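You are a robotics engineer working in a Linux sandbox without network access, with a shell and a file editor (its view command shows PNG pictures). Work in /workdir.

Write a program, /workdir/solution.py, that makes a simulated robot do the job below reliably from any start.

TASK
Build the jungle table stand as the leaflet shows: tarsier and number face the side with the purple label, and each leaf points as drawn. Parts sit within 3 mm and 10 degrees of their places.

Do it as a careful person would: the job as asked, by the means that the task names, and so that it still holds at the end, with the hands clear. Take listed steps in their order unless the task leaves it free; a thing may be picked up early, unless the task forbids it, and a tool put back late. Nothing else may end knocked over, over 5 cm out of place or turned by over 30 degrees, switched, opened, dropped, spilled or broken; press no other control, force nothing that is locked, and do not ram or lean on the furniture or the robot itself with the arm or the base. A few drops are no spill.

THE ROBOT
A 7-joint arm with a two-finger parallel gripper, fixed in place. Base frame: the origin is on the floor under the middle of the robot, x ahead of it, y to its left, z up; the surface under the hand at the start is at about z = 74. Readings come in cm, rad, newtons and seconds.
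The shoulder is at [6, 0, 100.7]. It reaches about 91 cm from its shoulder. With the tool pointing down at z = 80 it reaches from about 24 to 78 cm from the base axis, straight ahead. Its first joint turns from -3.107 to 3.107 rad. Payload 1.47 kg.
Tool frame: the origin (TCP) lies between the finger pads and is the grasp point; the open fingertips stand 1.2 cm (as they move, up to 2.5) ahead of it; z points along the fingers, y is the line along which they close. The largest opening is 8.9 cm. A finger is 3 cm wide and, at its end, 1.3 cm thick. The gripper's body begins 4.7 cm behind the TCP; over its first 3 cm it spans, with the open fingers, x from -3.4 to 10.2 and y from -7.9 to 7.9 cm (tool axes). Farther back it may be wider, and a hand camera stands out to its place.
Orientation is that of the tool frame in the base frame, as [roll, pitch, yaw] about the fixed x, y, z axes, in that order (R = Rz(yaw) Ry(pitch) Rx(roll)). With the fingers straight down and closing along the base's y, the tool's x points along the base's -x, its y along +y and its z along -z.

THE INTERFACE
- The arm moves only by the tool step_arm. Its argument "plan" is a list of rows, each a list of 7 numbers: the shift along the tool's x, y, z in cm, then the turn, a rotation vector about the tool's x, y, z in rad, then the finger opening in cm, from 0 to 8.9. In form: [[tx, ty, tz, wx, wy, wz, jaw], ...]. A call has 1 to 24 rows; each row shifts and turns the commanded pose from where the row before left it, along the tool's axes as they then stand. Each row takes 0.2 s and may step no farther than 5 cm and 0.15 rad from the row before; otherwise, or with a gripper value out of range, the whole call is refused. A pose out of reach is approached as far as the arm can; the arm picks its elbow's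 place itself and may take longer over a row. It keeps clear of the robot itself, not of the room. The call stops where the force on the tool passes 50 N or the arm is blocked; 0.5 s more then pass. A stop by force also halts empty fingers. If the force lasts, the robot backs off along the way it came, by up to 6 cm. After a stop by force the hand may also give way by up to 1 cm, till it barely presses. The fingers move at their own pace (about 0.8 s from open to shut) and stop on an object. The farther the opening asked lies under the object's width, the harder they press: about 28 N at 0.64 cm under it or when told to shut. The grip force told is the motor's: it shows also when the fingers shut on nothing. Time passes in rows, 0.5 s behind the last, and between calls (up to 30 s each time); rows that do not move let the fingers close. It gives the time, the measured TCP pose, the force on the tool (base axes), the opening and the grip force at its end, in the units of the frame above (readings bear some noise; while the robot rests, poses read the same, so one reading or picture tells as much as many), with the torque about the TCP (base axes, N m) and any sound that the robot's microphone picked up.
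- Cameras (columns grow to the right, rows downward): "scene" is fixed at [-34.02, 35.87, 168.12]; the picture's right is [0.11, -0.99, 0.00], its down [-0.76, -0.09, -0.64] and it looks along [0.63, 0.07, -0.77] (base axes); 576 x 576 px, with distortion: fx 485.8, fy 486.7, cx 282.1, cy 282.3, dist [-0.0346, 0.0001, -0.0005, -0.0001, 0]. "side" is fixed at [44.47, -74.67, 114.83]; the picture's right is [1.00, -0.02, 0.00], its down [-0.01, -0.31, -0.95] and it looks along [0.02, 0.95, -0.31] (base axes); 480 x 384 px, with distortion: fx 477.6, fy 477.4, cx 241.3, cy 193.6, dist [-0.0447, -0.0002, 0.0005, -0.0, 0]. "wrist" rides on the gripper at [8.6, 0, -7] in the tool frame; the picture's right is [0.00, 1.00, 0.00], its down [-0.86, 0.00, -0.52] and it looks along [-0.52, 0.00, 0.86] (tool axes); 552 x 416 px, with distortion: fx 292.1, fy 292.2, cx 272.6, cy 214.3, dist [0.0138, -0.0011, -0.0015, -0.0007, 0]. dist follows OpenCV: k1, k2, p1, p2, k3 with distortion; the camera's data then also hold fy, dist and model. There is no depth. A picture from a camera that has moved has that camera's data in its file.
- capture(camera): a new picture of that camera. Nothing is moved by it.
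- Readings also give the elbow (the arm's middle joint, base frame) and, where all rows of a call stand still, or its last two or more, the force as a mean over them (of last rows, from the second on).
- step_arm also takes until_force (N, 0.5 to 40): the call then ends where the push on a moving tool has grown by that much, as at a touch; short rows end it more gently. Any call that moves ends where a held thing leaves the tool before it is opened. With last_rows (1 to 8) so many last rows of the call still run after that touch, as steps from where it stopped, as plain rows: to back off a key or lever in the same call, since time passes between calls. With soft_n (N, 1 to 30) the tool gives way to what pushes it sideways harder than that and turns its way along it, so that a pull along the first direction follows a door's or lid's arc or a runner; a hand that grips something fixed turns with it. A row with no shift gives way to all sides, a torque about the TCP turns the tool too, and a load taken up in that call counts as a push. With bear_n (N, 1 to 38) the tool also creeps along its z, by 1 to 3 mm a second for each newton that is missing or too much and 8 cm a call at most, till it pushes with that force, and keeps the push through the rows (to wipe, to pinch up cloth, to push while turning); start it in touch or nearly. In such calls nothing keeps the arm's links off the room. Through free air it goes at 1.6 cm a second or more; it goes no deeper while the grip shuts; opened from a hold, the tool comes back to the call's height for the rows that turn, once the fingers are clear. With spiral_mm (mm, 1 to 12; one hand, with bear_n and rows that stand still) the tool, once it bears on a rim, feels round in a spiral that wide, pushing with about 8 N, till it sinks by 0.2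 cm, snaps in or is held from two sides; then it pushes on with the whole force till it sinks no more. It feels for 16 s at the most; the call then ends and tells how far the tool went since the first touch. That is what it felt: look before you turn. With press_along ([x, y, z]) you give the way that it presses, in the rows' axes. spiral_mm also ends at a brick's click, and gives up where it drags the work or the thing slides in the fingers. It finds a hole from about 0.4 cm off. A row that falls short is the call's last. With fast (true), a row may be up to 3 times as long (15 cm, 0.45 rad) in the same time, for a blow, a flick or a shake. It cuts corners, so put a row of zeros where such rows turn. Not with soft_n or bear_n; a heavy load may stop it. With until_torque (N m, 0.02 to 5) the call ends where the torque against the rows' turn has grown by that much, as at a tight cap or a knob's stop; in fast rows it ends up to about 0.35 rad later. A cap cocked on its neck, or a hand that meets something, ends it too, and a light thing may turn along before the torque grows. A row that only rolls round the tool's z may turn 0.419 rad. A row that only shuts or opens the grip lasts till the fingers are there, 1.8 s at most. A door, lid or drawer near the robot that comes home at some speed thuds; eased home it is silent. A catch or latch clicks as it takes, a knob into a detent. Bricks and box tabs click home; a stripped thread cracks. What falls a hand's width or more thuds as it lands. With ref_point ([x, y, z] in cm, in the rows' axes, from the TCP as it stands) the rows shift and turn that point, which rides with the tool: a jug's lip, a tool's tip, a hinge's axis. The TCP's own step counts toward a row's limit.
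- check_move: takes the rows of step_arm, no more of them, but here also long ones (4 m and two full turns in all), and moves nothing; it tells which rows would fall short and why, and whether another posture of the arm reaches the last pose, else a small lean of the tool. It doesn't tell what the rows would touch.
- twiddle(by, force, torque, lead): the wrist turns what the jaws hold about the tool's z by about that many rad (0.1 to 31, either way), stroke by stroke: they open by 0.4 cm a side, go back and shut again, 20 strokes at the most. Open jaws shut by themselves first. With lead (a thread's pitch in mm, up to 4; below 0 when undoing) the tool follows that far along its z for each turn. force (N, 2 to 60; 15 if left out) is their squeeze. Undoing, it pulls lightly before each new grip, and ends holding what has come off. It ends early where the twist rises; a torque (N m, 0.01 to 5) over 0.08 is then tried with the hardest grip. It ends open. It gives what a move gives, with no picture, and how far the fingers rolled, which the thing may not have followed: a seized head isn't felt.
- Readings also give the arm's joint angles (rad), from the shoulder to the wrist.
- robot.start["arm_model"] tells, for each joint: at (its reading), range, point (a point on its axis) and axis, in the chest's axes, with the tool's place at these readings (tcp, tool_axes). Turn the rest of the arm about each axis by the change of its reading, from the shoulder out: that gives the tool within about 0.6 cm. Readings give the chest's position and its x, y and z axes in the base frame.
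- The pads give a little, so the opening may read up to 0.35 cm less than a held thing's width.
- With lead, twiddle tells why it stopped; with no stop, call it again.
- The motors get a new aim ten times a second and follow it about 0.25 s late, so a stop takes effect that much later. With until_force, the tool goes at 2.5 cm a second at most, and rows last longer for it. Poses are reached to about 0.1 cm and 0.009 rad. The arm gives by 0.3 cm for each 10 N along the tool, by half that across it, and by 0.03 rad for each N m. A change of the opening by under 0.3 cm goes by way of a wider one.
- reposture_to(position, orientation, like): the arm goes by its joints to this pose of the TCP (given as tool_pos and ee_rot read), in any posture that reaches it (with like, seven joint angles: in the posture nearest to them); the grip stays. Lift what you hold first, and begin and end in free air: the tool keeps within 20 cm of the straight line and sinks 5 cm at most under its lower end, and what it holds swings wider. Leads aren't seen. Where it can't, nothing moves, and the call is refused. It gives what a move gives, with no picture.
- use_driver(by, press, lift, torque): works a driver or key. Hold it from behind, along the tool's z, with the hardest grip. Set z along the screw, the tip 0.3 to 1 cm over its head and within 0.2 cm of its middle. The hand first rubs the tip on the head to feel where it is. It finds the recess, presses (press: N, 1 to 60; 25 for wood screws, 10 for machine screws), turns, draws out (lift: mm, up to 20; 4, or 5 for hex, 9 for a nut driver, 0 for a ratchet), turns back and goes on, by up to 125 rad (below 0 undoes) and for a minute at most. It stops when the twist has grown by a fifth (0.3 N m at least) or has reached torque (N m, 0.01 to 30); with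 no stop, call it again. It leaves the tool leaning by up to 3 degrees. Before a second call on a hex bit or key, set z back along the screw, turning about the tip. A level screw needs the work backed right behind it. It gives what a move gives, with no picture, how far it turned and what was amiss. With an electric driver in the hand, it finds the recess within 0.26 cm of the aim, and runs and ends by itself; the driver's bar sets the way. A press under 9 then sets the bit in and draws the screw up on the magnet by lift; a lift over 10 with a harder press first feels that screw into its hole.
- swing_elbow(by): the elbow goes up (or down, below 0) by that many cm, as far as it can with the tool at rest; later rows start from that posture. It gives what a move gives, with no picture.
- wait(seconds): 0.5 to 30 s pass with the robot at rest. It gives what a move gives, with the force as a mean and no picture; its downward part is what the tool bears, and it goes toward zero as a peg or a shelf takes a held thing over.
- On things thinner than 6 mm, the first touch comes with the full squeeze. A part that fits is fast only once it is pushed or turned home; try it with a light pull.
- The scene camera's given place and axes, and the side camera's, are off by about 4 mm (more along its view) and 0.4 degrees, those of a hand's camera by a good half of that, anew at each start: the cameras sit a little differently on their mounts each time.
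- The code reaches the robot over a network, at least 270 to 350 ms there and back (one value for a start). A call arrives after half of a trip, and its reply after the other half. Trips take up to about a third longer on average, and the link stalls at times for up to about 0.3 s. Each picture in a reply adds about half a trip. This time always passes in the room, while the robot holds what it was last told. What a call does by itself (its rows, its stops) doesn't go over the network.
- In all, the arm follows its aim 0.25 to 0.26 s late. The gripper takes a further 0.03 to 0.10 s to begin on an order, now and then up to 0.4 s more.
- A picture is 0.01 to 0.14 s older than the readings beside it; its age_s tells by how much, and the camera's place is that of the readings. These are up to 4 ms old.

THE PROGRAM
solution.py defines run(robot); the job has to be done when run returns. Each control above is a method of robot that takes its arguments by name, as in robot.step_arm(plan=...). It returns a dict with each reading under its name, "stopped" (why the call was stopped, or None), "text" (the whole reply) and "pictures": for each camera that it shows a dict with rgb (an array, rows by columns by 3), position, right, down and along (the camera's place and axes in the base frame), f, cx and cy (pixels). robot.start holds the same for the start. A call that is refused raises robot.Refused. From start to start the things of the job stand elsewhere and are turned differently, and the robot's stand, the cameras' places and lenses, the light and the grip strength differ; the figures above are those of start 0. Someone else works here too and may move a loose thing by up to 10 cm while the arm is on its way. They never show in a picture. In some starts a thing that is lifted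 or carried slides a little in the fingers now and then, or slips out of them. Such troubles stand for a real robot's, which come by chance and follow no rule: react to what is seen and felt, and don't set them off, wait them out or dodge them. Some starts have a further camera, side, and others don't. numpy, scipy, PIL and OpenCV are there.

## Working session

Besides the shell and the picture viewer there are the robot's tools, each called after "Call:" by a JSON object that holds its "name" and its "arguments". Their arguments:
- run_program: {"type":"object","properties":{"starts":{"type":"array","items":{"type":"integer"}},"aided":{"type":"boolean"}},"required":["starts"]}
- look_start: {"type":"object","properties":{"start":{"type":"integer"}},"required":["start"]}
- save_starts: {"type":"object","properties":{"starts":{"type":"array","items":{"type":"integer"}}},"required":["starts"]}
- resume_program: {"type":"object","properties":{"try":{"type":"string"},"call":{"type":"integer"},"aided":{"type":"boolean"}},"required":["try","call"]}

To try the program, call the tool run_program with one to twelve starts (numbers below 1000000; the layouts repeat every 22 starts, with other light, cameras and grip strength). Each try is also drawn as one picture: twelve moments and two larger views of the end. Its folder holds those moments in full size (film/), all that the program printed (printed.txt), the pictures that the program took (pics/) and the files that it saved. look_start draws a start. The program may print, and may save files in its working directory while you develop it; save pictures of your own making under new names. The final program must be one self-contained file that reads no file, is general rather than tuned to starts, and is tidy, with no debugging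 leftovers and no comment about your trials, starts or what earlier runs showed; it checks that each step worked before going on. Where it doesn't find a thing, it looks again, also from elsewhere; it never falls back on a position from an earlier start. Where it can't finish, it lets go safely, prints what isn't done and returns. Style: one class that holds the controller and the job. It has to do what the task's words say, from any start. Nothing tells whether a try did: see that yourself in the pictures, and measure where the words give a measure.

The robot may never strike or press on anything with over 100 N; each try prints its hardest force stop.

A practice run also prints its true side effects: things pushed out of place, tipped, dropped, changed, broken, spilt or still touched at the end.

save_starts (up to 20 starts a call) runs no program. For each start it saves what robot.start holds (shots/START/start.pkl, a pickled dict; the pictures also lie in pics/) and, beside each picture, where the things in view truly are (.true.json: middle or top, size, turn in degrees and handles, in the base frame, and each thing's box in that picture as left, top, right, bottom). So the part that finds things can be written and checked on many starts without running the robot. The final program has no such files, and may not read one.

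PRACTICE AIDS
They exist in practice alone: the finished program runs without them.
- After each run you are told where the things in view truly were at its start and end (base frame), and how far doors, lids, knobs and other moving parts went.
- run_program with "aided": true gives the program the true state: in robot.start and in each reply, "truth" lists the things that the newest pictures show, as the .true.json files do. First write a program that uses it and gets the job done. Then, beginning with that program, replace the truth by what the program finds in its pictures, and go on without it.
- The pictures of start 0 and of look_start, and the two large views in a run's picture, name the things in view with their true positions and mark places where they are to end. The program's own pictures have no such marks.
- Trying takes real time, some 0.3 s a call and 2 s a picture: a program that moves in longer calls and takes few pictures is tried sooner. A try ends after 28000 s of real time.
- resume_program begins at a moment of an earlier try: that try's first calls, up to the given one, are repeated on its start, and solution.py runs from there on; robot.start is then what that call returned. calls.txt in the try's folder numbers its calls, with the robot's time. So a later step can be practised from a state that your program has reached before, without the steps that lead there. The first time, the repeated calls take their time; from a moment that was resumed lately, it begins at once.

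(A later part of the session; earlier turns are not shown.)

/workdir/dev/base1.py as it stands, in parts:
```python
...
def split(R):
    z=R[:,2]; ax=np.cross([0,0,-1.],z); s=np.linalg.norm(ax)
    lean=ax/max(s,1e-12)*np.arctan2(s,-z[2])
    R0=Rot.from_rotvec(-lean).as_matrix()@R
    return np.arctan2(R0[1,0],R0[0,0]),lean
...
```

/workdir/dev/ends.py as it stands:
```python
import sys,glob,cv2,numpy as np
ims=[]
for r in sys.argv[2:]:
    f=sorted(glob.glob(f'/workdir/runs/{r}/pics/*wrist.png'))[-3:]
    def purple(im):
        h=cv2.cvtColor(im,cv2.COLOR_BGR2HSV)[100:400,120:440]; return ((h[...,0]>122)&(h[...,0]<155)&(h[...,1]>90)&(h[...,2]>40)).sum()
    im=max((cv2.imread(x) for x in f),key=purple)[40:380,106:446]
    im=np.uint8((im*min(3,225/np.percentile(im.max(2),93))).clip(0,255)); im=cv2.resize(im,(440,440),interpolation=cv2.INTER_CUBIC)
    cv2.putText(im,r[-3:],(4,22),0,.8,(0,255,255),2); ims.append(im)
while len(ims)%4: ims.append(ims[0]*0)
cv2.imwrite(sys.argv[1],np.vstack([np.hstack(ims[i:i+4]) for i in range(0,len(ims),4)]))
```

View /workdir/v/ends_043.jpg

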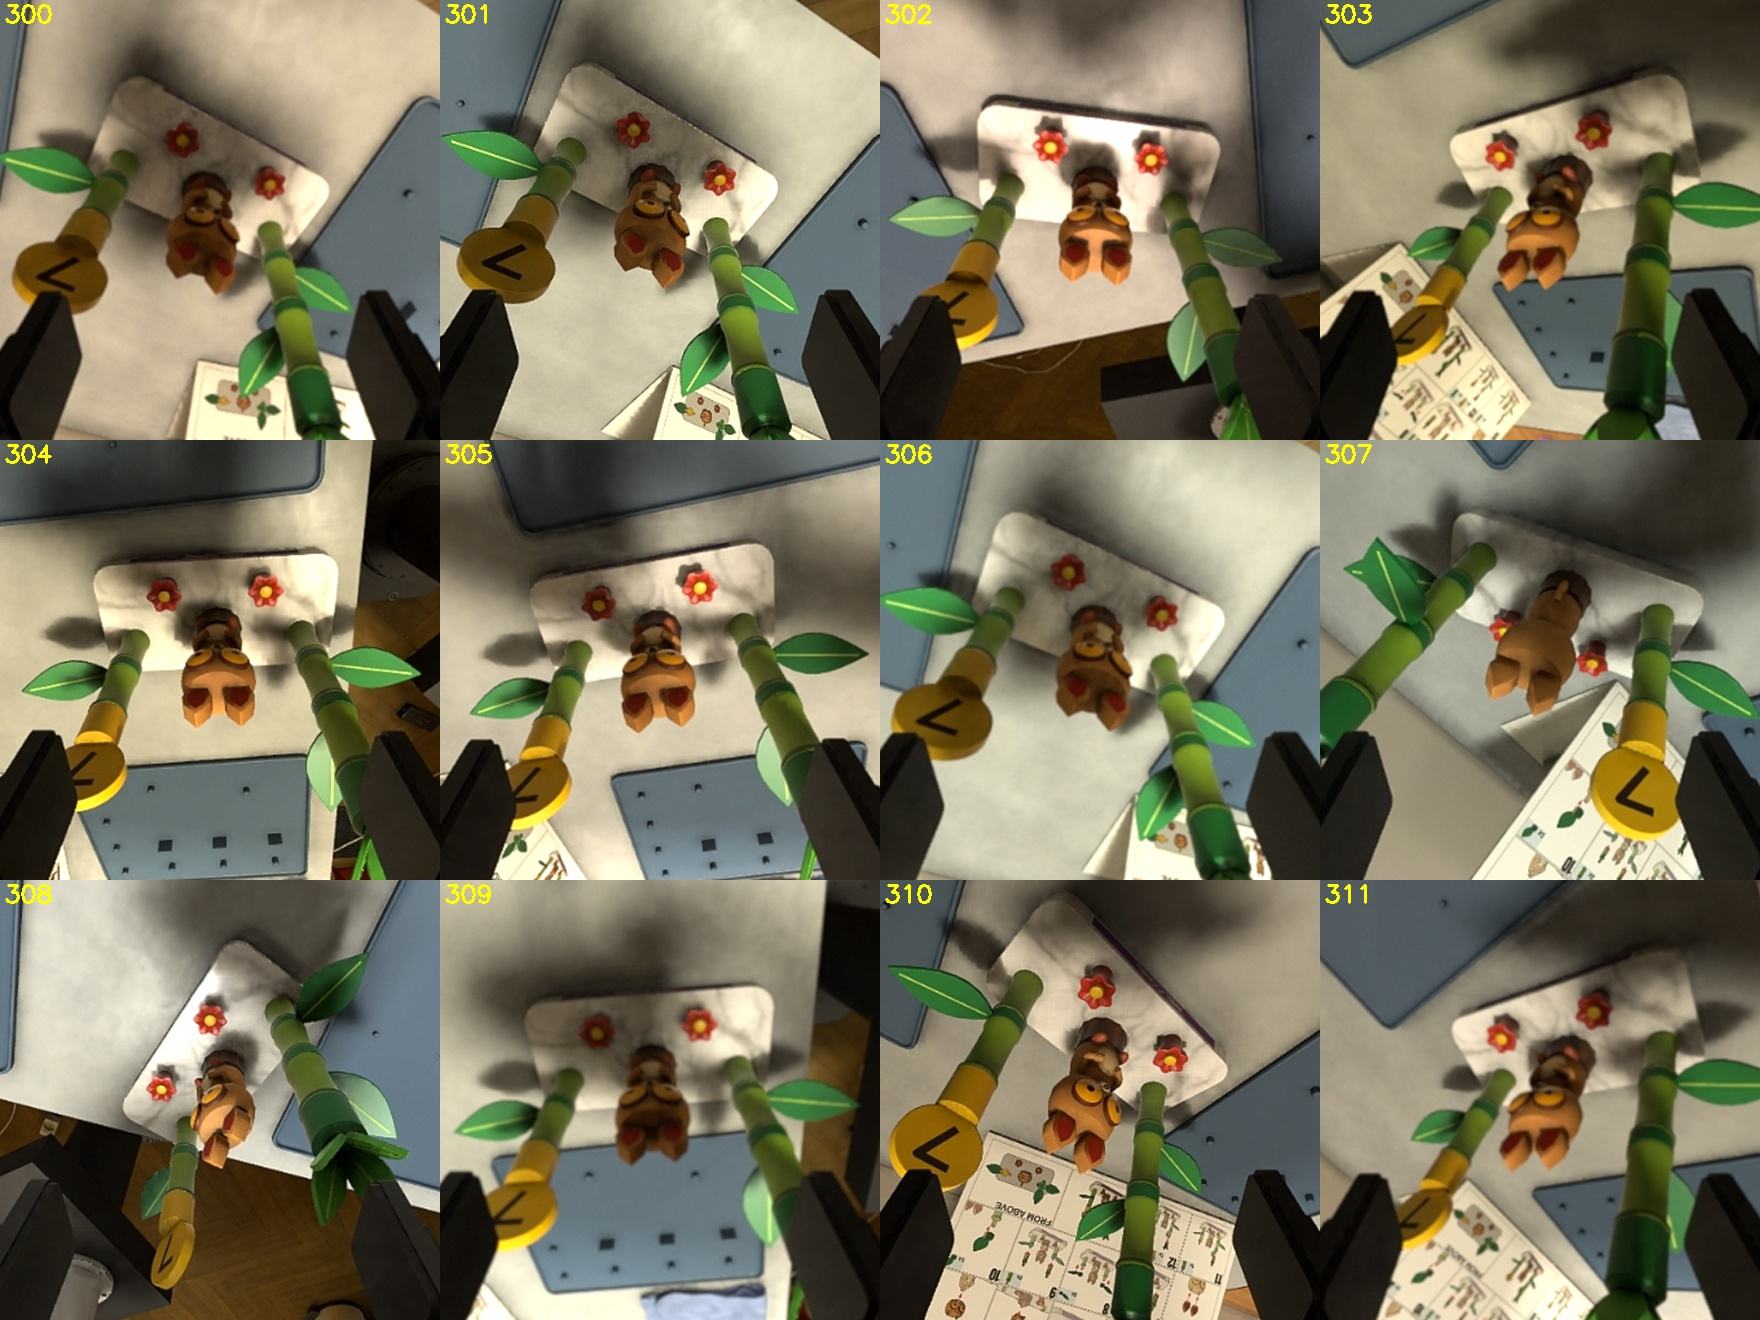

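Call:
{"name": "run_program", "arguments": {"starts": [312,313,314,315,316,317,318,319,320,321], "aided": false}}

```text
start 312: the program ran to its end; ended at 1105 s after 509 calls; force stops 0; side effects: none; picture: runs/044_start312/film.png
truly, at the start (base frame, cm): marble plinth middle [46.4, -2.1, 75.8], turned -88.0 degrees; bamboo cane middle [42.8, 35.0, 78.4], turned -8.0 degrees; bamboo cane middle [62.7, 48.3, 77.9], turned -49.0 degrees; bamboo cane middle [39.2, 22.7, 78.4], turned -135.0 degrees; bamboo cane middle [48.8, 35.3, 78.4], turned -96.0 degrees; bamboo cane middle [26.6, 14.3, 77.9], turned -25.0 degrees; bamboo leaf middle [47.2, 22.9, 75.1], turned -144.0 degrees; bamboo leaf middle [59.0, 3.8, 74.6], turned -84.0 degrees; bamboo leaf middle [34.0, 29.7, 75.9], turned -90.0 degrees; leaf crown middle [32.7, 5.9, 77.1], turned 84.0 degrees; number sign middle [42.2, -35.1, 78.3], turned -91.0 degrees; tree stump middle [70.7, -21.2, 75.9], turned 80.0 degrees; tarsier body middle [34.0, -8.6, 76.8], turned 19.0 degrees; tarsier head middle [58.8, -7.0, 76.4], turned 141.0 degrees; tarsier ear middle [36.8, -14.9, 75.5], turned 154.0 degrees; tarsier ear middle [50.0, -25.6, 76.0], turned -30.0 degrees
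truly, at the end (base frame, cm): marble plinth middle [46.4, -2.1, 75.8], turned -88.0 degrees; bamboo cane middle [48.2, 5.9, 86.5], turned -89.0 degrees; bamboo cane middle [48.2, 6.0, 92.9], turned -88.0 degrees; bamboo cane middle [48.7, -10.1, 80.1], turned 92.0 degrees; bamboo cane middle [48.7, -10.0, 86.5], turned -88.0 degrees; bamboo cane middle [48.2, 5.9, 80.1], turned 2.0 degrees; bamboo leaf middle [48.8, -13.3, 82.8], turned -88.0 degrees; bamboo leaf middle [48.1, 9.2, 82.8], turned 92.0 degrees; bamboo leaf middle [51.5, 6.0, 89.2], turned 1.0 degrees; leaf crown middle [48.2, 6.0, 97.3], turned 92.0 degrees; number sign middle [48.7, -10.1, 91.6], turned -88.0 degrees; tree stump middle [47.6, -2.1, 78.1], turned 93.0 degrees; tarsier body middle [48.2, -2.1, 81.4], turned -88.0 degrees; tarsier head middle [47.6, -2.1, 85.2], turned -88.0 degrees; tarsier ear middle [47.6, -0.7, 88.3], turned -87.0 degrees; tarsier ear middle [47.7, -3.6, 88.3], turned -88.0 degrees
The stand is built.

start 313: the program ran to its end; ended at 1155 s after 498 calls; force stops 0; side effects: none; picture: runs/044_start313/film.png
truly, at the start (base frame, cm): marble plinth middle [38.5, 33.6, 75.8], turned -45.0 degrees; bamboo cane middle [14.3, 54.4, 78.4], turned -179.0 degrees; bamboo cane middle [21.4, 65.7, 78.4], turned 168.0 degrees; bamboo cane middle [53.4, 34.0, 77.9], turned 8.0 degrees; bamboo cane middle [46.3, 49.0, 77.9], turned -83.0 degrees; bamboo cane middle [-1.2, 46.9, 77.9], turned 108.0 degrees; bamboo leaf middle [30.0, 55.0, 75.1], turned -57.0 degrees; bamboo leaf middle [13.5, 74.1, 74.6], turned 56.0 degrees; bamboo leaf middle [6.6, 48.6, 75.9], turned -45.0 degrees; leaf crown middle [20.2, 47.9, 77.6], turned 57.0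 degrees; number sign middle [60.0, 3.4, 78.3], turned -76.0 degrees; tree stump middle [33.0, 17.6, 75.9], turned -74.0 degrees; tarsier body middle [82.8, 8.7, 76.8], turned 63.0 degrees; tarsier head middle [70.1, 18.7, 76.9], turned -17.0 degrees; tarsier ear middle [56.4, 22.0, 76.0], turned 127.0 degrees; tarsier ear middle [42.3, 42.4, 75.5], turned 170.0 degrees
truly, at the end (base frame, cm): marble plinth middle [38.5, 33.6, 75.8], turned -45.0 degrees; bamboo cane middle [34.3, 40.7, 86.5], turned 135.0 degrees; bamboo cane middle [45.6, 29.4, 86.5], turned 135.0 degrees; bamboo cane middle [34.3, 40.7, 80.1], turned 135.0 degrees; bamboo cane middle [45.6, 29.3, 80.1], turned -135.0 degrees; bamboo cane middle [34.2, 40.7, 92.9], turned 45.0 degrees; bamboo leaf middle [32.0, 43.0, 82.8], turned 135.0 degrees; bamboo leaf middle [47.9, 27.1, 82.8], turned -45.0 degrees; bamboo leaf middle [36.6, 43.0, 89.2], turned 45.0 degrees; leaf crown middle [34.2, 40.7, 97.3], turned 45.0 degrees; number sign middle [45.6, 29.4, 91.6], turned -45.0 degrees; tree stump middle [39.4, 34.4, 78.1], turned -45.0 degrees; tarsier body middle [39.7, 34.8, 81.4], turned -46.0 degrees; tarsier head middle [39.3, 34.4, 85.2], turned -44.0 degrees; tarsier ear middle [40.3, 33.5, 88.3], turned -44.0 degrees; tarsier ear middle [38.3, 35.5, 88.3], turned -44.0 degrees
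The stand is built.

start 314: the program ran to its end; ended at 1190 s after 523 calls; force stops 0; side effects: none; picture: runs/044_start314/film.png
truly, at the start (base frame, cm): marble plinth middle [38.9, 36.3, 75.8], turned -55.0 degrees; bamboo cane middle [12.2, 61.9, 78.4], turned 97.0 degrees; bamboo cane middle [40.5, 53.6, 77.9], turned -152.0 degrees; bamboo cane middle [24.4, 26.7, 77.9], turned -33.0 degrees; bamboo cane middle [51.3, 39.7, 77.9], turned -159.0 degrees; bamboo cane middle [19.4, 60.0, 78.4], turned -87.0 degrees; bamboo leaf middle [13.1, 71.2, 75.0], turned -60.0 degrees; bamboo leaf middle [12.2, 54.2, 75.9], turned -45.0 degrees; bamboo leaf middle [6.6, 48.6, 75.9], turned -45.0 degrees; leaf crown middle [22.5, 45.3, 77.6], turned -131.0 degrees; number sign middle [77.8, 26.2, 77.8], turned 78.0 degrees; tree stump middle [78.1, -2.8, 75.9], turned 154.0 degrees; tarsier body middle [61.6, 7.5, 77.3], turned -36.0 degrees; tarsier head middle [69.7, 45.2, 76.4], turned 32.0 degrees; tarsier ear middle [58.4, 54.5, 75.5], turned -167.0 degrees; tarsier ear middle [60.5, 22.1, 76.0], turned 176.0 degrees
truly, at the end (base frame, cm): marble plinth middle [38.9, 36.3, 75.8], turned -55.0 degrees; bamboo cane middle [35.9, 44.1, 92.9], turned 35.0 degrees; bamboo cane middle [45.1, 30.9, 80.1], turned 125.0 degrees; bamboo cane middle [36.0, 44.1, 86.5], turned -55.0 degrees; bamboo cane middle [36.0, 44.1, 80.1], turned -55.0 degrees; bamboo cane middle [45.2, 30.9, 86.5], turned -145.0 degrees; bamboo leaf middle [47.0, 28.3, 82.8], turned -55.0 degrees; bamboo leaf middle [38.6, 45.9, 89.2], turned 35.0 degrees; bamboo leaf middle [34.1, 46.7, 82.8], turned 125.0 degrees; leaf crown middle [35.9, 44.1, 97.3],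 turned -146.0 degrees; number sign middle [45.1, 30.9, 91.6], turned 125.0 degrees; tree stump middle [39.8, 37.0, 78.1], turned -145.0 degrees; tarsier body middle [40.2, 37.3, 81.4], turned -55.0 degrees; tarsier head middle [39.8, 37.0, 85.2], turned -54.0 degrees; tarsier ear middle [40.7, 35.9, 88.3], turned -55.0 degrees; tarsier ear middle [38.9, 38.2, 88.3], turned -54.0 degrees
stump: the fingers did not close on the stump as they should
right ear: the fingers met something beside the ear
The stand is built.

start 315: the program ran to its end; ended at 1097 s after 500 calls; force stops 0; side effects: none; picture: runs/044_start315/film.png
truly, at the start (base frame, cm): marble plinth middle [45.8, -9.3, 75.8], turned -90.0 degrees; bamboo cane middle [31.3, 16.5, 78.4], turned -76.0 degrees; bamboo cane middle [56.7, -10.9, 77.9], turned 132.0 degrees; bamboo cane middle [53.2, 15.0, 78.4], turned -144.0 degrees; bamboo cane middle [62.1, 0.3, 77.9], turned 11.0 degrees; bamboo cane middle [33.5, 25.8, 78.4], turned 77.0 degrees; bamboo leaf middle [44.4, 10.3, 75.3], turned -99.0 degrees; bamboo leaf middle [48.2, 27.7, 75.5], turned 84.0 degrees; bamboo leaf middle [60.2, 39.7, 74.6], turned 20.0 degrees; leaf crown middle [32.4, -19.1, 77.1], turned 101.0 degrees; number sign middle [55.4, -41.5, 78.3], turned -164.0 degrees; tree stump middle [56.5, -19.5, 75.9], turned -68.0 degrees; tarsier body middle [47.8, -42.6, 77.3], turned -172.0 degrees; tarsier head middle [71.4, -39.9, 76.4], turned 120.0 degrees; tarsier ear middle [51.5, -29.8, 76.0], turned -11.0 degrees; tarsier ear middle [59.3, -4.1, 75.5], turned -137.0 degrees
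truly, at the end (base frame, cm): marble plinth middle [45.8, -9.3, 75.8], turned -90.0 degrees; bamboo cane middle [47.8, -17.3, 86.5], turned -90.0 degrees; bamboo cane middle [47.9, -1.3, 80.1], turned -90.0 degrees; bamboo cane middle [47.9, -1.3, 86.5], turned -180.0 degrees; bamboo cane middle [47.8, -17.3, 80.1], turned -90.0 degrees; bamboo cane middle [47.9, -1.3, 92.9], turned 1.0 degrees; bamboo leaf middle [47.9, 1.9, 82.8], turned 90.0 degrees; bamboo leaf middle [47.8, -20.6, 82.8], turned -90.0 degrees; bamboo leaf middle [51.2, -1.2, 89.2], turned 0.0 degrees; leaf crown middle [48.0, -1.3, 97.3], turned 91.0 degrees; number sign middle [47.9, -17.3, 91.6], turned 91.0 degrees; tree stump middle [47.1, -9.3, 78.1], turned -90.0 degrees; tarsier body middle [47.6, -9.3, 81.4], turned -90.0 degrees; tarsier head middle [47.0, -9.3, 85.2], turned -90.0 degrees; tarsier ear middle [47.1, -10.7, 88.3], turned -90.0 degrees; tarsier ear middle [47.1, -7.8, 88.3], turned -90.0 degrees
The stand is built.

start 316: the program ran to its end; ended at 1195 s after 558 calls; force stops 0; side effects: none; picture: runs/044_start316/film.png
truly, at the start (base frame, cm): marble plinth middle [45.8, 38.6, 75.8], turned -143.0 degrees; bamboo cane middle [13.3, 80.2, 77.9], turned 148.0 degrees; bamboo cane middle [24.5, 46.0, 78.4], turned 178.0 degrees; bamboo cane middle [38.6, 48.2, 77.9], turned -105.0 degrees; bamboo cane middle [23.8, 54.4, 78.4], turned -45.0 degrees; bamboo cane middle [27.3, 18.8, 77.9], turned -69.0 degrees; bamboo leaf middle [17.9, 59.9, 75.9], turned -45.0 degrees; bamboo leaf middle [12.2, 54.2, 75.9], turned -45.0 degrees; bamboo leaf middle [6.6, 48.6, 75.9], turned -45.0 degrees; leaf crown middle [12.0, 38.7, 77.6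], turned 96.0 degrees; number sign middle [64.1, 50.2, 77.8], turned -162.0 degrees; tree stump middle [29.8, 28.8, 75.9], turned -96.0 degrees; tarsier body middle [69.3, 29.6, 76.8], turned 78.0 degrees; tarsier head middle [54.0, 12.8, 76.9], turned 60.0 degrees; tarsier ear middle [47.5, 3.6, 76.0], turned -173.0 degrees; tarsier ear middle [46.3, 24.8, 75.5], turned -35.0 degrees
truly, at the end (base frame, cm): marble plinth middle [45.8, 38.6, 75.8], turned -143.0 degrees; bamboo cane middle [53.3, 41.8, 92.9], turned 37.0 degrees; bamboo cane middle [40.5, 32.2, 80.1], turned -143.0 degrees; bamboo cane middle [53.4, 41.7, 80.1], turned -143.0 degrees; bamboo cane middle [40.5, 32.1, 86.5], turned -53.0 degrees; bamboo cane middle [53.4, 41.8, 86.5], turned -53.0 degrees; bamboo leaf middle [55.3, 39.2, 89.2], turned -53.0 degrees; bamboo leaf middle [56.0, 43.7, 82.8], turned 37.0 degrees; bamboo leaf middle [37.9, 30.2, 82.8], turned -143.0 degrees; leaf crown middle [53.3, 41.7, 97.3], turned 127.0 degrees; number sign middle [40.5, 32.1, 91.6], turned -143.0 degrees; tree stump middle [46.5, 37.6, 78.1], turned -143.0 degrees; tarsier body middle [46.8, 37.2, 81.4], turned -143.0 degrees; tarsier head middle [46.5, 37.7, 85.2], turned -144.0 degrees; tarsier ear middle [45.3, 36.8, 88.3], turned -143.0 degrees; tarsier ear middle [47.7, 38.5, 88.3], turned -144.0 degrees
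right ear: the right ear does not go onto its peg
The stand is built.

start 317: the program ran to its end; ended at 1240 s after 556 calls; force stops 0; side effects: none; picture: runs/044_start317/film.png
truly, at the start (base frame, cm): marble plinth middle [44.3, 32.2, 75.8], turned -45.0 degrees; bamboo cane middle [33.1, 44.6, 78.4], turned 122.0 degrees; bamboo cane middle [24.2, 80.1, 77.9], turned -9.0 degrees; bamboo cane middle [44.7, 46.2, 77.9], turned 114.0 degrees; bamboo cane middle [32.3, 30.7, 77.9], turned 119.0 degrees; bamboo cane middle [60.1, 45.6, 77.9], turned 93.0 degrees; bamboo leaf middle [39.9, 55.4, 75.7], turned -16.0 degrees; bamboo leaf middle [24.8, 60.3, 75.9], turned -83.0 degrees; bamboo leaf middle [16.0, 70.3, 74.6], turned 147.0 degrees; leaf crown middle [17.5, 43.7, 77.6], turned -51.0 degrees; number sign middle [72.3, 10.5, 78.3], turned 32.0 degrees; tree stump middle [38.7, 21.1, 75.9], turned 179.0 degrees; tarsier body middle [68.9, 50.2, 76.8], turned -32.0 degrees; tarsier head middle [82.1, 35.3, 76.4], turned 101.0 degrees; tarsier ear middle [64.2, 41.9, 75.5], turned 92.0 degrees; tarsier ear middle [56.0, 10.2, 76.0], turned 125.0 degrees
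truly, at the end (base frame, cm): marble plinth middle [44.3, 32.2, 75.8], turned -45.0 degrees; bamboo cane middle [51.3, 28.0, 86.5], turned 135.0 degrees; bamboo cane middle [40.1, 39.4, 92.9], turned -45.0 degrees; bamboo cane middle [51.4, 28.0, 80.1], turned 45.0 degrees; bamboo cane middle [40.1, 39.3, 80.1], turned 134.0 degrees; bamboo cane middle [40.1, 39.4, 86.5], turned 135.0 degrees; bamboo leaf middle [37.8, 41.7, 82.8], turned 134.0 degrees; bamboo leaf middle [53.7, 25.7, 82.8], turned -45.0 degrees; bamboo leaf middle [42.4, 41.7, 89.2], turned 45.0 degrees; leaf crown middle [40.1, 39.4, 97.3], turned -45.0 degrees; number sign middle [51.3, 28.0, 91.6], turned -46.0 degrees; tree stump middle [45.1, 33.1, 78.1], turned -135.0 degrees; tarsier body middle [45.5, 33.5, 81.4], turned -45.0 degrees; tarsier head middle [45.1, 33.1, 85.2], turned -45.0 degrees; tarsier ear middle [44.1, 34.2, 88.3], turned -45.0 degrees; tarsier ear middle [46.1, 32.1, 88.3], turned -45.0 degrees
The stand is built.

start 318: the program ran to its end; ended at 1102 s after 501 calls; force stops 0; side effects: none; picture: runs/044_start318/film.png
truly, at the start (base frame, cm): marble plinth middle [40.7, 1.8, 75.8], turned -117.0 degrees; bamboo cane middle [55.2, 34.7, 78.4], turned -177.0 degrees; bamboo cane middle [46.6, 26.4, 78.4], turned 34.0 degrees; bamboo cane middle [55.5, 11.5, 77.9], turned -40.0 degrees; bamboo cane middle [65.4, 10.1, 77.9], turned -173.0 degrees; bamboo cane middle [36.6, 30.2, 78.4], turned -20.0 degrees; bamboo leaf middle [50.0, 34.7, 75.9], turned -90.0 degrees; bamboo leaf middle [41.5, 35.3, 75.1], turned 178.0 degrees; bamboo leaf middle [54.1, 49.3, 74.6], turned 26.0 degrees; leaf crown middle [27.6, 25.1, 77.1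], turned 38.0 degrees; number sign middle [52.6, -34.4, 78.3], turned 56.0 degrees; tree stump middle [56.3, -7.1, 75.9], turned 161.0 degrees; tarsier body middle [33.5, -32.6, 77.3], turned 58.0 degrees; tarsier head middle [43.5, -42.0, 76.4], turned 55.0 degrees; tarsier ear middle [65.8, -5.5, 75.5], turned -51.0 degrees; tarsier ear middle [35.9, -15.7, 76.0], turned -5.0 degrees
truly, at the end (base frame, cm): marble plinth middle [40.7, 1.8, 75.8], turned -117.0 degrees; bamboo cane middle [46.1, 8.0, 92.9], turned 153.0 degrees; bamboo cane middle [38.8, -6.3, 80.1], turned -117.0 degrees; bamboo cane middle [46.1, 8.0, 80.1], turned -27.0 degrees; bamboo cane middle [46.1, 8.0, 86.5], turned 153.0 degrees; bamboo cane middle [38.9, -6.3, 86.5], turned -117.0 degrees; bamboo leaf middle [47.6, 10.9, 82.8], turned 63.0 degrees; bamboo leaf middle [49.0, 6.5, 89.2], turned -27.0 degrees; bamboo leaf middle [37.4, -9.2, 82.8], turned -117.0 degrees; leaf crown middle [46.1, 8.1, 97.3], turned -27.0 degrees; number sign middle [38.9, -6.3, 91.6], turned -117.0 degrees; tree stump middle [41.7, 1.2, 78.1], turned 153.0 degrees; tarsier body middle [42.2, 1.0, 81.4], turned -118.0 degrees; tarsier head middle [41.7, 1.2, 85.2], turned -118.0 degrees; tarsier ear middle [41.1, -0.1, 88.3], turned -118.0 degrees; tarsier ear middle [42.4, 2.4, 88.3], turned -116.0 degrees
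The stand is built.

start 319: the program ran to its end; ended at 1258 s after 547 calls; force stops 0; side effects: none; picture: runs/044_start319/film.png
truly, at the start (base frame, cm): marble plinth middle [63.8, 9.5, 75.8], turned 2.0 degrees; bamboo cane middle [39.5, 49.9, 78.4], turned -110.0 degrees; bamboo cane middle [56.8, 61.9, 77.9], turned -142.0 degrees; bamboo cane middle [48.3, 23.9, 77.9], turned 35.0 degrees; bamboo cane middle [62.5, 30.5, 78.4], turned -90.0 degrees; bamboo cane middle [60.1, 21.8, 77.9], turned 17.0 degrees; bamboo leaf middle [55.0, 44.7, 75.9], turned -90.0 degrees; bamboo leaf middle [40.1, 39.6, 75.1], turned -19.0 degrees; bamboo leaf middle [39.6, 17.5, 74.6], turned -135.0 degrees; leaf crown middle [49.5, 30.7, 77.6], turned 92.0 degrees; number sign middle [46.6, -22.0, 78.3], turned 123.0 degrees; tree stump middle [61.0, -41.8, 75.9], turned 136.0 degrees; tarsier body middle [59.9, -27.8, 77.3], turned -158.0 degrees; tarsier head middle [76.6, -6.6, 76.4], turned -146.0 degrees; tarsier ear middle [54.6, -1.6, 75.5], turned -105.0 degrees; tarsier ear middle [44.8, -5.2, 76.0], turned -33.0 degrees
truly, at the end (base frame, cm): marble plinth middle [63.8, 9.5, 75.8], turned 2.0 degrees; bamboo cane middle [71.8, 11.9, 86.5], turned -177.0 degrees; bamboo cane middle [55.8, 11.2, 92.9], turned -177.0 degrees; bamboo cane middle [55.8, 11.2, 86.5], turned 3.0 degrees; bamboo cane middle [71.8, 11.9, 80.1], turned -87.0 degrees; bamboo cane middle [55.8, 11.2, 80.1], turned 93.0 degrees; bamboo leaf middle [52.5, 11.0, 82.8], turned -177.0 degrees; bamboo leaf middle [75.0, 12.1, 82.8], turned 3.0 degrees; bamboo leaf middle [55.7, 14.5, 89.2], turned 92.0 degrees; leaf crown middle [55.8, 11.3, 97.3],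 turned 93.0 degrees; number sign middle [71.8, 11.9, 91.6], turned -177.0 degrees; tree stump middle [63.8, 10.7, 78.1], turned 93.0 degrees; tarsier body middle [63.7, 11.3, 81.4], turned 3.0 degrees; tarsier head middle [63.7, 10.7, 85.2], turned 3.0 degrees; tarsier ear middle [65.2, 10.8, 88.3], turned 3.0 degrees; tarsier ear middle [62.3, 10.6, 88.3], turned 3.0 degrees
body: the fingers did not close on the body as they should
The stand is built.

start 320: the program ran to its end; ended at 1025 s after 465 calls; force stops 0; side effects: none; picture: runs/044_start320/film.png
truly, at the start (base frame, cm): marble plinth middle [43.8, 30.4, 75.8], turned -57.0 degrees; bamboo cane middle [19.4, 70.8, 77.9], turned -58.0 degrees; bamboo cane middle [15.5, 53.8, 78.4], turned 38.0 degrees; bamboo cane middle [36.7, 58.7, 77.9], turned -61.0 degrees; bamboo cane middle [61.8, 40.6, 77.9], turned -121.0 degrees; bamboo cane middle [21.4, 49.0, 78.4], turned 31.0 degrees; bamboo leaf middle [21.4, 56.4, 75.9], turned -45.0 degrees; bamboo leaf middle [25.6, 25.0, 74.6], turned 158.0 degrees; bamboo leaf middle [14.2, 36.8, 75.2], turned 52.0 degrees; leaf crown middle [25.5, 41.1, 77.6], turned 53.0 degrees; number sign middle [89.6, 6.4, 77.8], turned 25.0 degrees; tree stump middle [76.1, 25.7, 75.9], turned 128.0 degrees; tarsier body middle [53.8, 5.2, 77.3], turned -85.0 degrees; tarsier head middle [62.0, -0.5, 76.9], turned 150.0 degrees; tarsier ear middle [50.1, 46.1, 75.5], turned 65.0 degrees; tarsier ear middle [61.5, -16.1, 75.5], turned -92.0 degrees
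truly, at the end (base frame, cm): marble plinth middle [43.8, 30.4, 75.8], turned -57.0 degrees; bamboo cane middle [41.1, 38.2, 92.9], turned -147.0 degrees; bamboo cane middle [49.8, 24.8, 86.5], turned 34.0 degrees; bamboo cane middle [41.1, 38.2, 86.5], turned -147.0 degrees; bamboo cane middle [41.1, 38.2, 80.1], turned -57.0 degrees; bamboo cane middle [49.8, 24.8, 80.1], turned -57.0 degrees; bamboo leaf middle [43.8, 40.0, 89.2], turned 33.0 degrees; bamboo leaf middle [39.3, 40.9, 82.8], turned 123.0 degrees; bamboo leaf middle [51.6, 22.1, 82.8], turned -57.0 degrees; leaf crown middle [41.0, 38.2, 97.3], turned 33.0 degrees; number sign middle [49.8, 24.8, 91.6], turned -56.0 degrees; tree stump middle [44.8, 31.0, 78.1], turned 123.0 degrees; tarsier body middle [45.2, 31.3, 81.4], turned -57.0 degrees; tarsier head middle [44.7, 31.0, 85.2], turned -57.0 degrees; tarsier ear middle [44.0, 32.3, 88.3], turned -57.0 degrees; tarsier ear middle [45.6, 29.9, 88.3], turned -57.0 degrees
The stand is built.

start 321: the program ran to its end; ended at 1166 s after 536 calls; force stops 0; side effects: none; picture: runs/044_start321/film.png
truly, at the start (base frame, cm): marble plinth middle [44.6, 32.1, 75.8], turned 149.0 degrees; bamboo cane middle [24.8, 57.6, 78.4], turned 108.0 degrees; bamboo cane middle [26.6, 41.4, 78.4], turned -72.0 degrees; bamboo cane middle [28.4, 53.2, 78.4], turned 26.0 degrees; bamboo cane middle [33.6, 20.0, 77.9], turned -163.0 degrees; bamboo cane middle [17.2, 40.7, 78.4], turned -97.0 degrees; bamboo leaf middle [17.7, 51.4, 75.1], turned 177.0 degrees; bamboo leaf middle [16.2, 76.1, 74.6], turned 114.0 degrees; bamboo leaf middle [10.1, 45.1, 75.9], turned -45.0 degrees; leaf crown middle [24.7, 27.3, 77.1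], turned -88.0 degrees; number sign middle [67.1, 4.9, 78.3], turned 1.0 degrees; tree stump middle [73.0, -4.3, 75.9], turned 152.0 degrees; tarsier body middle [65.2, 17.8, 77.3], turned 26.0 degrees; tarsier head middle [60.8, 47.9, 76.4], turned -73.0 degrees; tarsier ear middle [61.9, 25.2, 76.0], turned -111.0 degrees; tarsier ear middle [79.6, -1.8, 75.5], turned -174.0 degrees
truly, at the end (base frame, cm): marble plinth middle [44.6, 32.1, 75.8], turned 149.0 degrees; bamboo cane middle [50.3, 26.3, 92.9], turned 59.0 degrees; bamboo cane middle [36.7, 34.5, 80.1], turned -31.0 degrees; bamboo cane middle [50.4, 26.3, 86.5], turned 59.0 degrees; bamboo cane middle [50.4, 26.3, 80.1], turned 149.0 degrees; bamboo cane middle [36.8, 34.5, 86.5], turned -121.0 degrees; bamboo leaf middle [34.0, 36.2, 82.8], turned 149.0 degrees; bamboo leaf middle [48.7, 23.5, 89.2], turned -121.0 degrees; bamboo leaf middle [53.2, 24.6, 82.8], turned -31.0 degrees; leaf crown middle [50.3, 26.2, 97.3], turned 149.0 degrees; number sign middle [36.8, 34.5, 91.6], turned -31.0 degrees; tree stump middle [43.9, 31.1, 78.1], turned -121.0 degrees; tarsier body middle [43.6, 30.6, 81.4], turned 149.0 degrees; tarsier head middle [43.9, 31.1, 85.2], turned 149.0 degrees; tarsier ear middle [45.2, 30.3, 88.3], turned 149.0 degrees; tarsier ear middle [42.6, 31.8, 88.3], turned 149.0 degrees
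The stand is built.
```

```bash
cd /workdir; python3 dev/ends.py v/ends_044.jpg $(ls runs | grep 044_); ls runs/044_start312; grep -rl "truly" runs/044_start312 2>/dev/null; cat runs/04[34]_*/printed.txt | sed 's/^[a-z ]*: //' | cut -c1-70 | sort | uniq -c | sort -rn; cmp solution.py runs/044_start312/solution.py && echo same
```

```text
calls.txt
film
film.png
pics
printed.txt
solution.py
     22 The stand is built.
      2 the leaf has left the fingers
      1 the stump has left the fingers
      1 the right ear does not go onto its peg
      1 the fingers met something beside the ear
      1 the fingers did not close on the stump as they should
      1 the fingers did not close on the leaf as they should
      1 the fingers did not close on the flower as they should
      1 the fingers did not close on the body as they should
      1 the ear has left the fingers
same
```

View /workdir/v/ends_044.jpg

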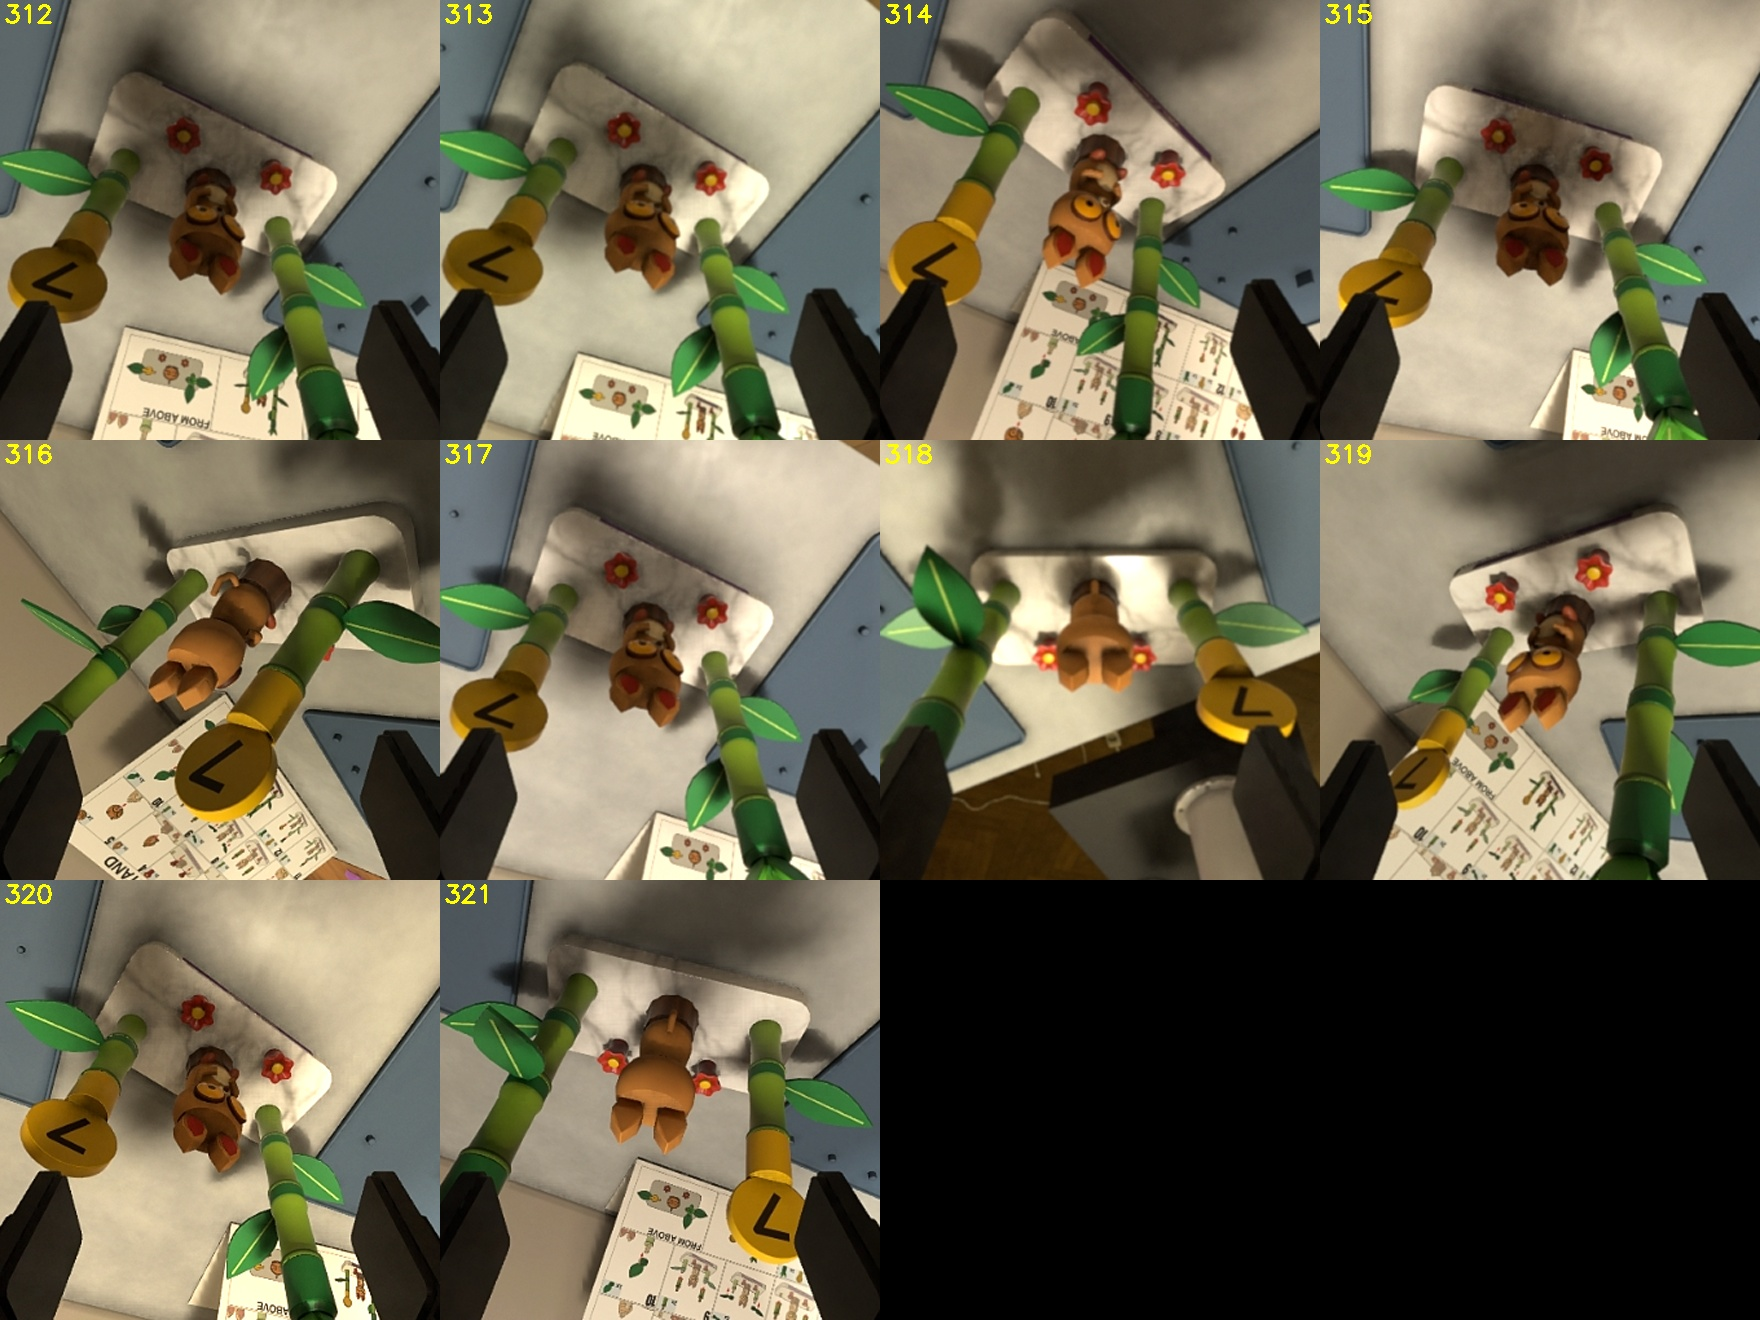

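```bash
cd /workdir; python3 - <<'E'
import glob,cv2,numpy as np
f=sorted(glob.glob('runs/044_start316/pics/*wrist.png'))[-4:]
cv2.imwrite('v/a.jpg',np.hstack([np.uint8((cv2.imread(x)[:,70:480]*1.3).clip(0,255)) for x in f]))
# order: plinth, 5 canes, 3 leaves, crown, sign, stump, body, head, 2 ears
D={312:"46.4 -2.1 75.8 -88;48.2 5.9 86.5 -89;48.2 6.0 92.9 -88;48.7 -10.1 80.1 92;48.7 -10.0 86.5 -88;48.2 5.9 80.1 2;48.8 -13.3 82.8 -88;48.1 9.2 82.8 92;51.5 6.0 89.2 1;48.2 6.0 97.3 92;48.7 -10.1 91.6 -88;47.6 -2.1 78.1 93;48.2 -2.1 81.4 -88;47.6 -2.1 85.2 -88;47.6 -0.7 88.3 -87;47.7 -3.6 88.3 -88",
313:"38.5 33.6 75.8 -45;34.3 40.7 86.5 135;45.6 29.4 86.5 135;34.3 40.7 80.1 135;45.6 29.3 80.1 -135;34.2 40.7 92.9 45;32.0 43.0 82.8 135;47.9 27.1 82.8 -45;36.6 43.0 89.2 45;34.2 40.7 97.3 45;45.6 29.4 91.6 -45;39.4 34.4 78.1 -45;39.7 34.8 81.4 -46;39.3 34.4 85.2 -44;40.3 33.5 88.3 -44;38.3 35.5 88.3 -44",
314:"38.9 36.3 75.8 -55;35.9 44.1 92.9 35;45.1 30.9 80.1 125;36.0 44.1 86.5 -55;36.0 44.1 80.1 -55;45.2 30.9 86.5 -145;47.0 28.3 82.8 -55;38.6 45.9 89.2 35;34.1 46.7 82.8 125;35.9 44.1 97.3 -146;45.1 30.9 91.6 125;39.8 37.0 78.1 -145;40.2 37.3 81.4 -55;39.8 37.0 85.2 -54;40.7 35.9 88.3 -55;38.9 38.2 88.3 -54",
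315:"45.8 -9.3 75.8 -90;47.8 -17.3 86.5 -90;47.9 -1.3 80.1 -90;47.9 -1.3 86.5 -180;47.8 -17.3 80.1 -90;47.9 -1.3 92.9 1;47.9 1.9 82.8 90;47.8 -20.6 82.8 -90;51.2 -1.2 89.2 0;48.0 -1.3 97.3 91;47.9 -17.3 91.6 91;47.1 -9.3 78.1 -90;47.6 -9.3 81.4 -90;47.0 -9.3 85.2 -90;47.1 -10.7 88.3 -90;47.1 -7.8 88.3 -90",
316:"45.8 38.6 75.8 -143;53.3 41.8 92.9 37;40.5 32.2 80.1 -143;53.4 41.7 80.1 -143;40.5 32.1 86.5 -53;53.4 41.8 86.5 -53;55.3 39.2 89.2 -53;56.0 43.7 82.8 37;37.9 30.2 82.8 -143;53.3 41.7 97.3 127;40.5 32.1 91.6 -143;46.5 37.6 78.1 -143;46.8 37.2 81.4 -143;46.5 37.7 85.2 -144;45.3 36.8 88.3 -143;47.7 38.5 88.3 -144",
317:"44.3 32.2 75.8 -45;51.3 28.0 86.5 135;40.1 39.4 92.9 -45;51.4 28.0 80.1 45;40.1 39.3 80.1 134;40.1 39.4 86.5 135;37.8 41.7 82.8 134;53.7 25.7 82.8 -45;42.4 41.7 89.2 45;40.1 39.4 97.3 -45;51.3 28.0 91.6 -46;45.1 33.1 78.1 -135;45.5 33.5 81.4 -45;45.1 33.1 85.2 -45;44.1 34.2 88.3 -45;46.1 32.1 88.3 -45",
318:"40.7 1.8 75.8 -117;46.1 8.0 92.9 153;38.8 -6.3 80.1 -117;46.1 8.0 80.1 -27;46.1 8.0 86.5 153;38.9 -6.3 86.5 -117;47.6 10.9 82.8 63;49.0 6.5 89.2 -27;37.4 -9.2 82.8 -117;46.1 8.1 97.3 -27;38.9 -6.3 91.6 -117;41.7 1.2 78.1 153;42.2 1.0 81.4 -118;41.7 1.2 85.2 -118;41.1 -0.1 88.3 -118;42.4 2.4 88.3 -116",
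319:"63.8 9.5 75.8 2;71.8 11.9 86.5 -177;55.8 11.2 92.9 -177;55.8 11.2 86.5 3;71.8 11.9 80.1 -87;55.8 11.2 80.1 93;52.5 11.0 82.8 -177;75.0 12.1 82.8 3;55.7 14.5 89.2 92;55.8 11.3 97.3 93;71.8 11.9 91.6 -177;63.8 10.7 78.1 93;63.7 11.3 81.4 3;63.7 10.7 85.2 3;65.2 10.8 88.3 3;62.3 10.6 88.3 3",
320:"43.8 30.4 75.8 -57;41.1 38.2 92.9 -147;49.8 24.8 86.5 34;41.1 38.2 86.5 -147;41.1 38.2 80.1 -57;49.8 24.8 80.1 -57;43.8 40.0 89.2 33;39.3 40.9 82.8 123;51.6 22.1 82.8 -57;41.0 38.2 97.3 33;49.8 24.8 91.6 -56;44.8 31.0 78.1 123;45.2 31.3 81.4 -57;44.7 31.0 85.2 -57;44.0 32.3 88.3 -57;45.6 29.9 88.3 -57",
321:"44.6 32.1 75.8 149;50.3 26.3 92.9 59;36.7 34.5 80.1 -31;50.4 26.3 86.5 59;50.4 26.3 80.1 149;36.8 34.5 86.5 -121;34.0 36.2 82.8 149;48.7 23.5 89.2 -121;53.2 24.6 82.8 -31;50.3 26.2 97.3 149;36.8 34.5 91.6 -31;43.9 31.1 78.1 -121;43.6 30.6 81.4 149;43.9 31.1 85.2 149;45.2 30.3 88.3 149;42.6 31.8 88.3 149"}
W=[(-8,2,80.1,0,90),(8,2,80.1,0,90),(-8,2,86.5,0,90),(8,2,86.5,0,90),(-8,2,92.9,0,90),(-11.28,2,82.8,180,360),(11.28,2,82.8,0,360),(-8,5.28,89.2,90,360),(-8,2,97.3,0,90),(8,2,91.6,0,180),(0,1.2,78.1,0,90),(0,1.75,81.4,0,360),(0,1.2,85.2,0,360),(-1.45,1.2,88.3,0,360),(1.45,1.2,88.3,0,360)]
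W=np.array(W)
for s,t in D.items():
    a=np.array([r.split() for r in t.split(';')],float); p,a=a[0],a[1:]; th=np.radians(p[3]); R=np.array([[np.cos(th),np.sin(th)],[-np.sin(th),np.cos(th)]])
    q=np.c_[(a[:,:2]-p[:2])@R.T,a[:,2]]; d=np.linalg.norm(q[:,None]-W[None,:,:3],axis=2); k=d.argmin(1)
    e=(a[:,3]-p[3]-W[k,3]+W[k,4]/2)%W[k,4]-W[k,4]/2
    print(s,len(set(k)),'places; worst',round(d.min(1).max()*10,1),'mm',abs(e).max(),'deg')
E
```

```text
312 15 places; worst 1.3 mm 1.0 deg
313 15 places; worst 1.1 mm 1.0 deg
314 15 places; worst 1.5 mm 1.0 deg
315 15 places; worst 2.0 mm 1.0 deg
316 15 places; worst 1.5 mm 1.0 deg
317 15 places; worst 1.4 mm 1.0 deg
318 15 places; worst 1.5 mm 1.0 deg
319 15 places; worst 2.1 mm 1.0 deg
320 15 places; worst 1.2 mm 1.0 deg
321 15 places; worst 1.4 mm 0.0 deg
```

View /workdir/v/a.jpg

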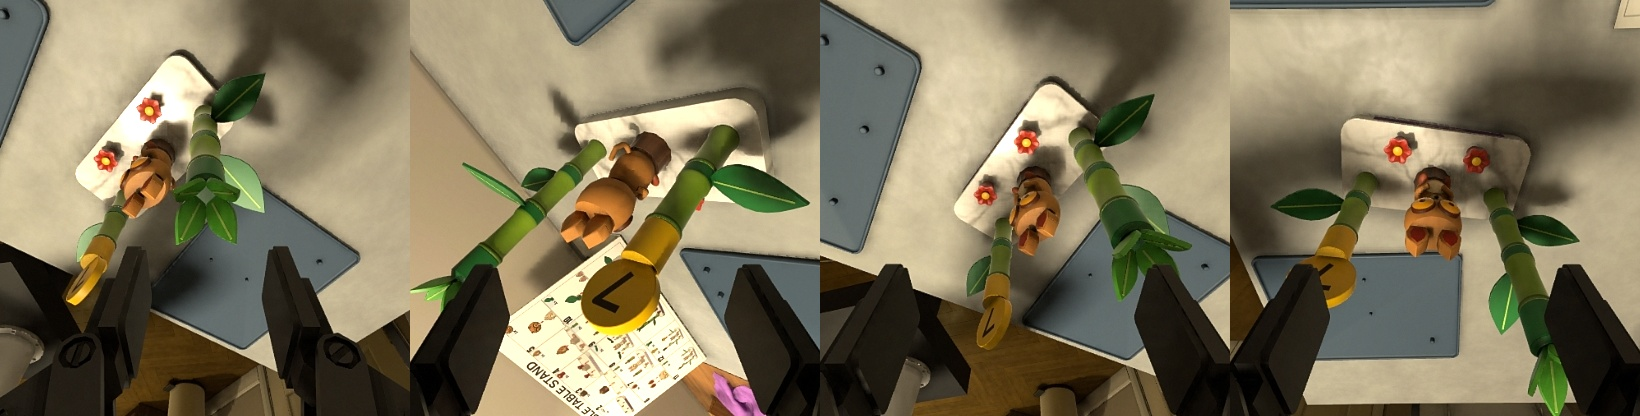

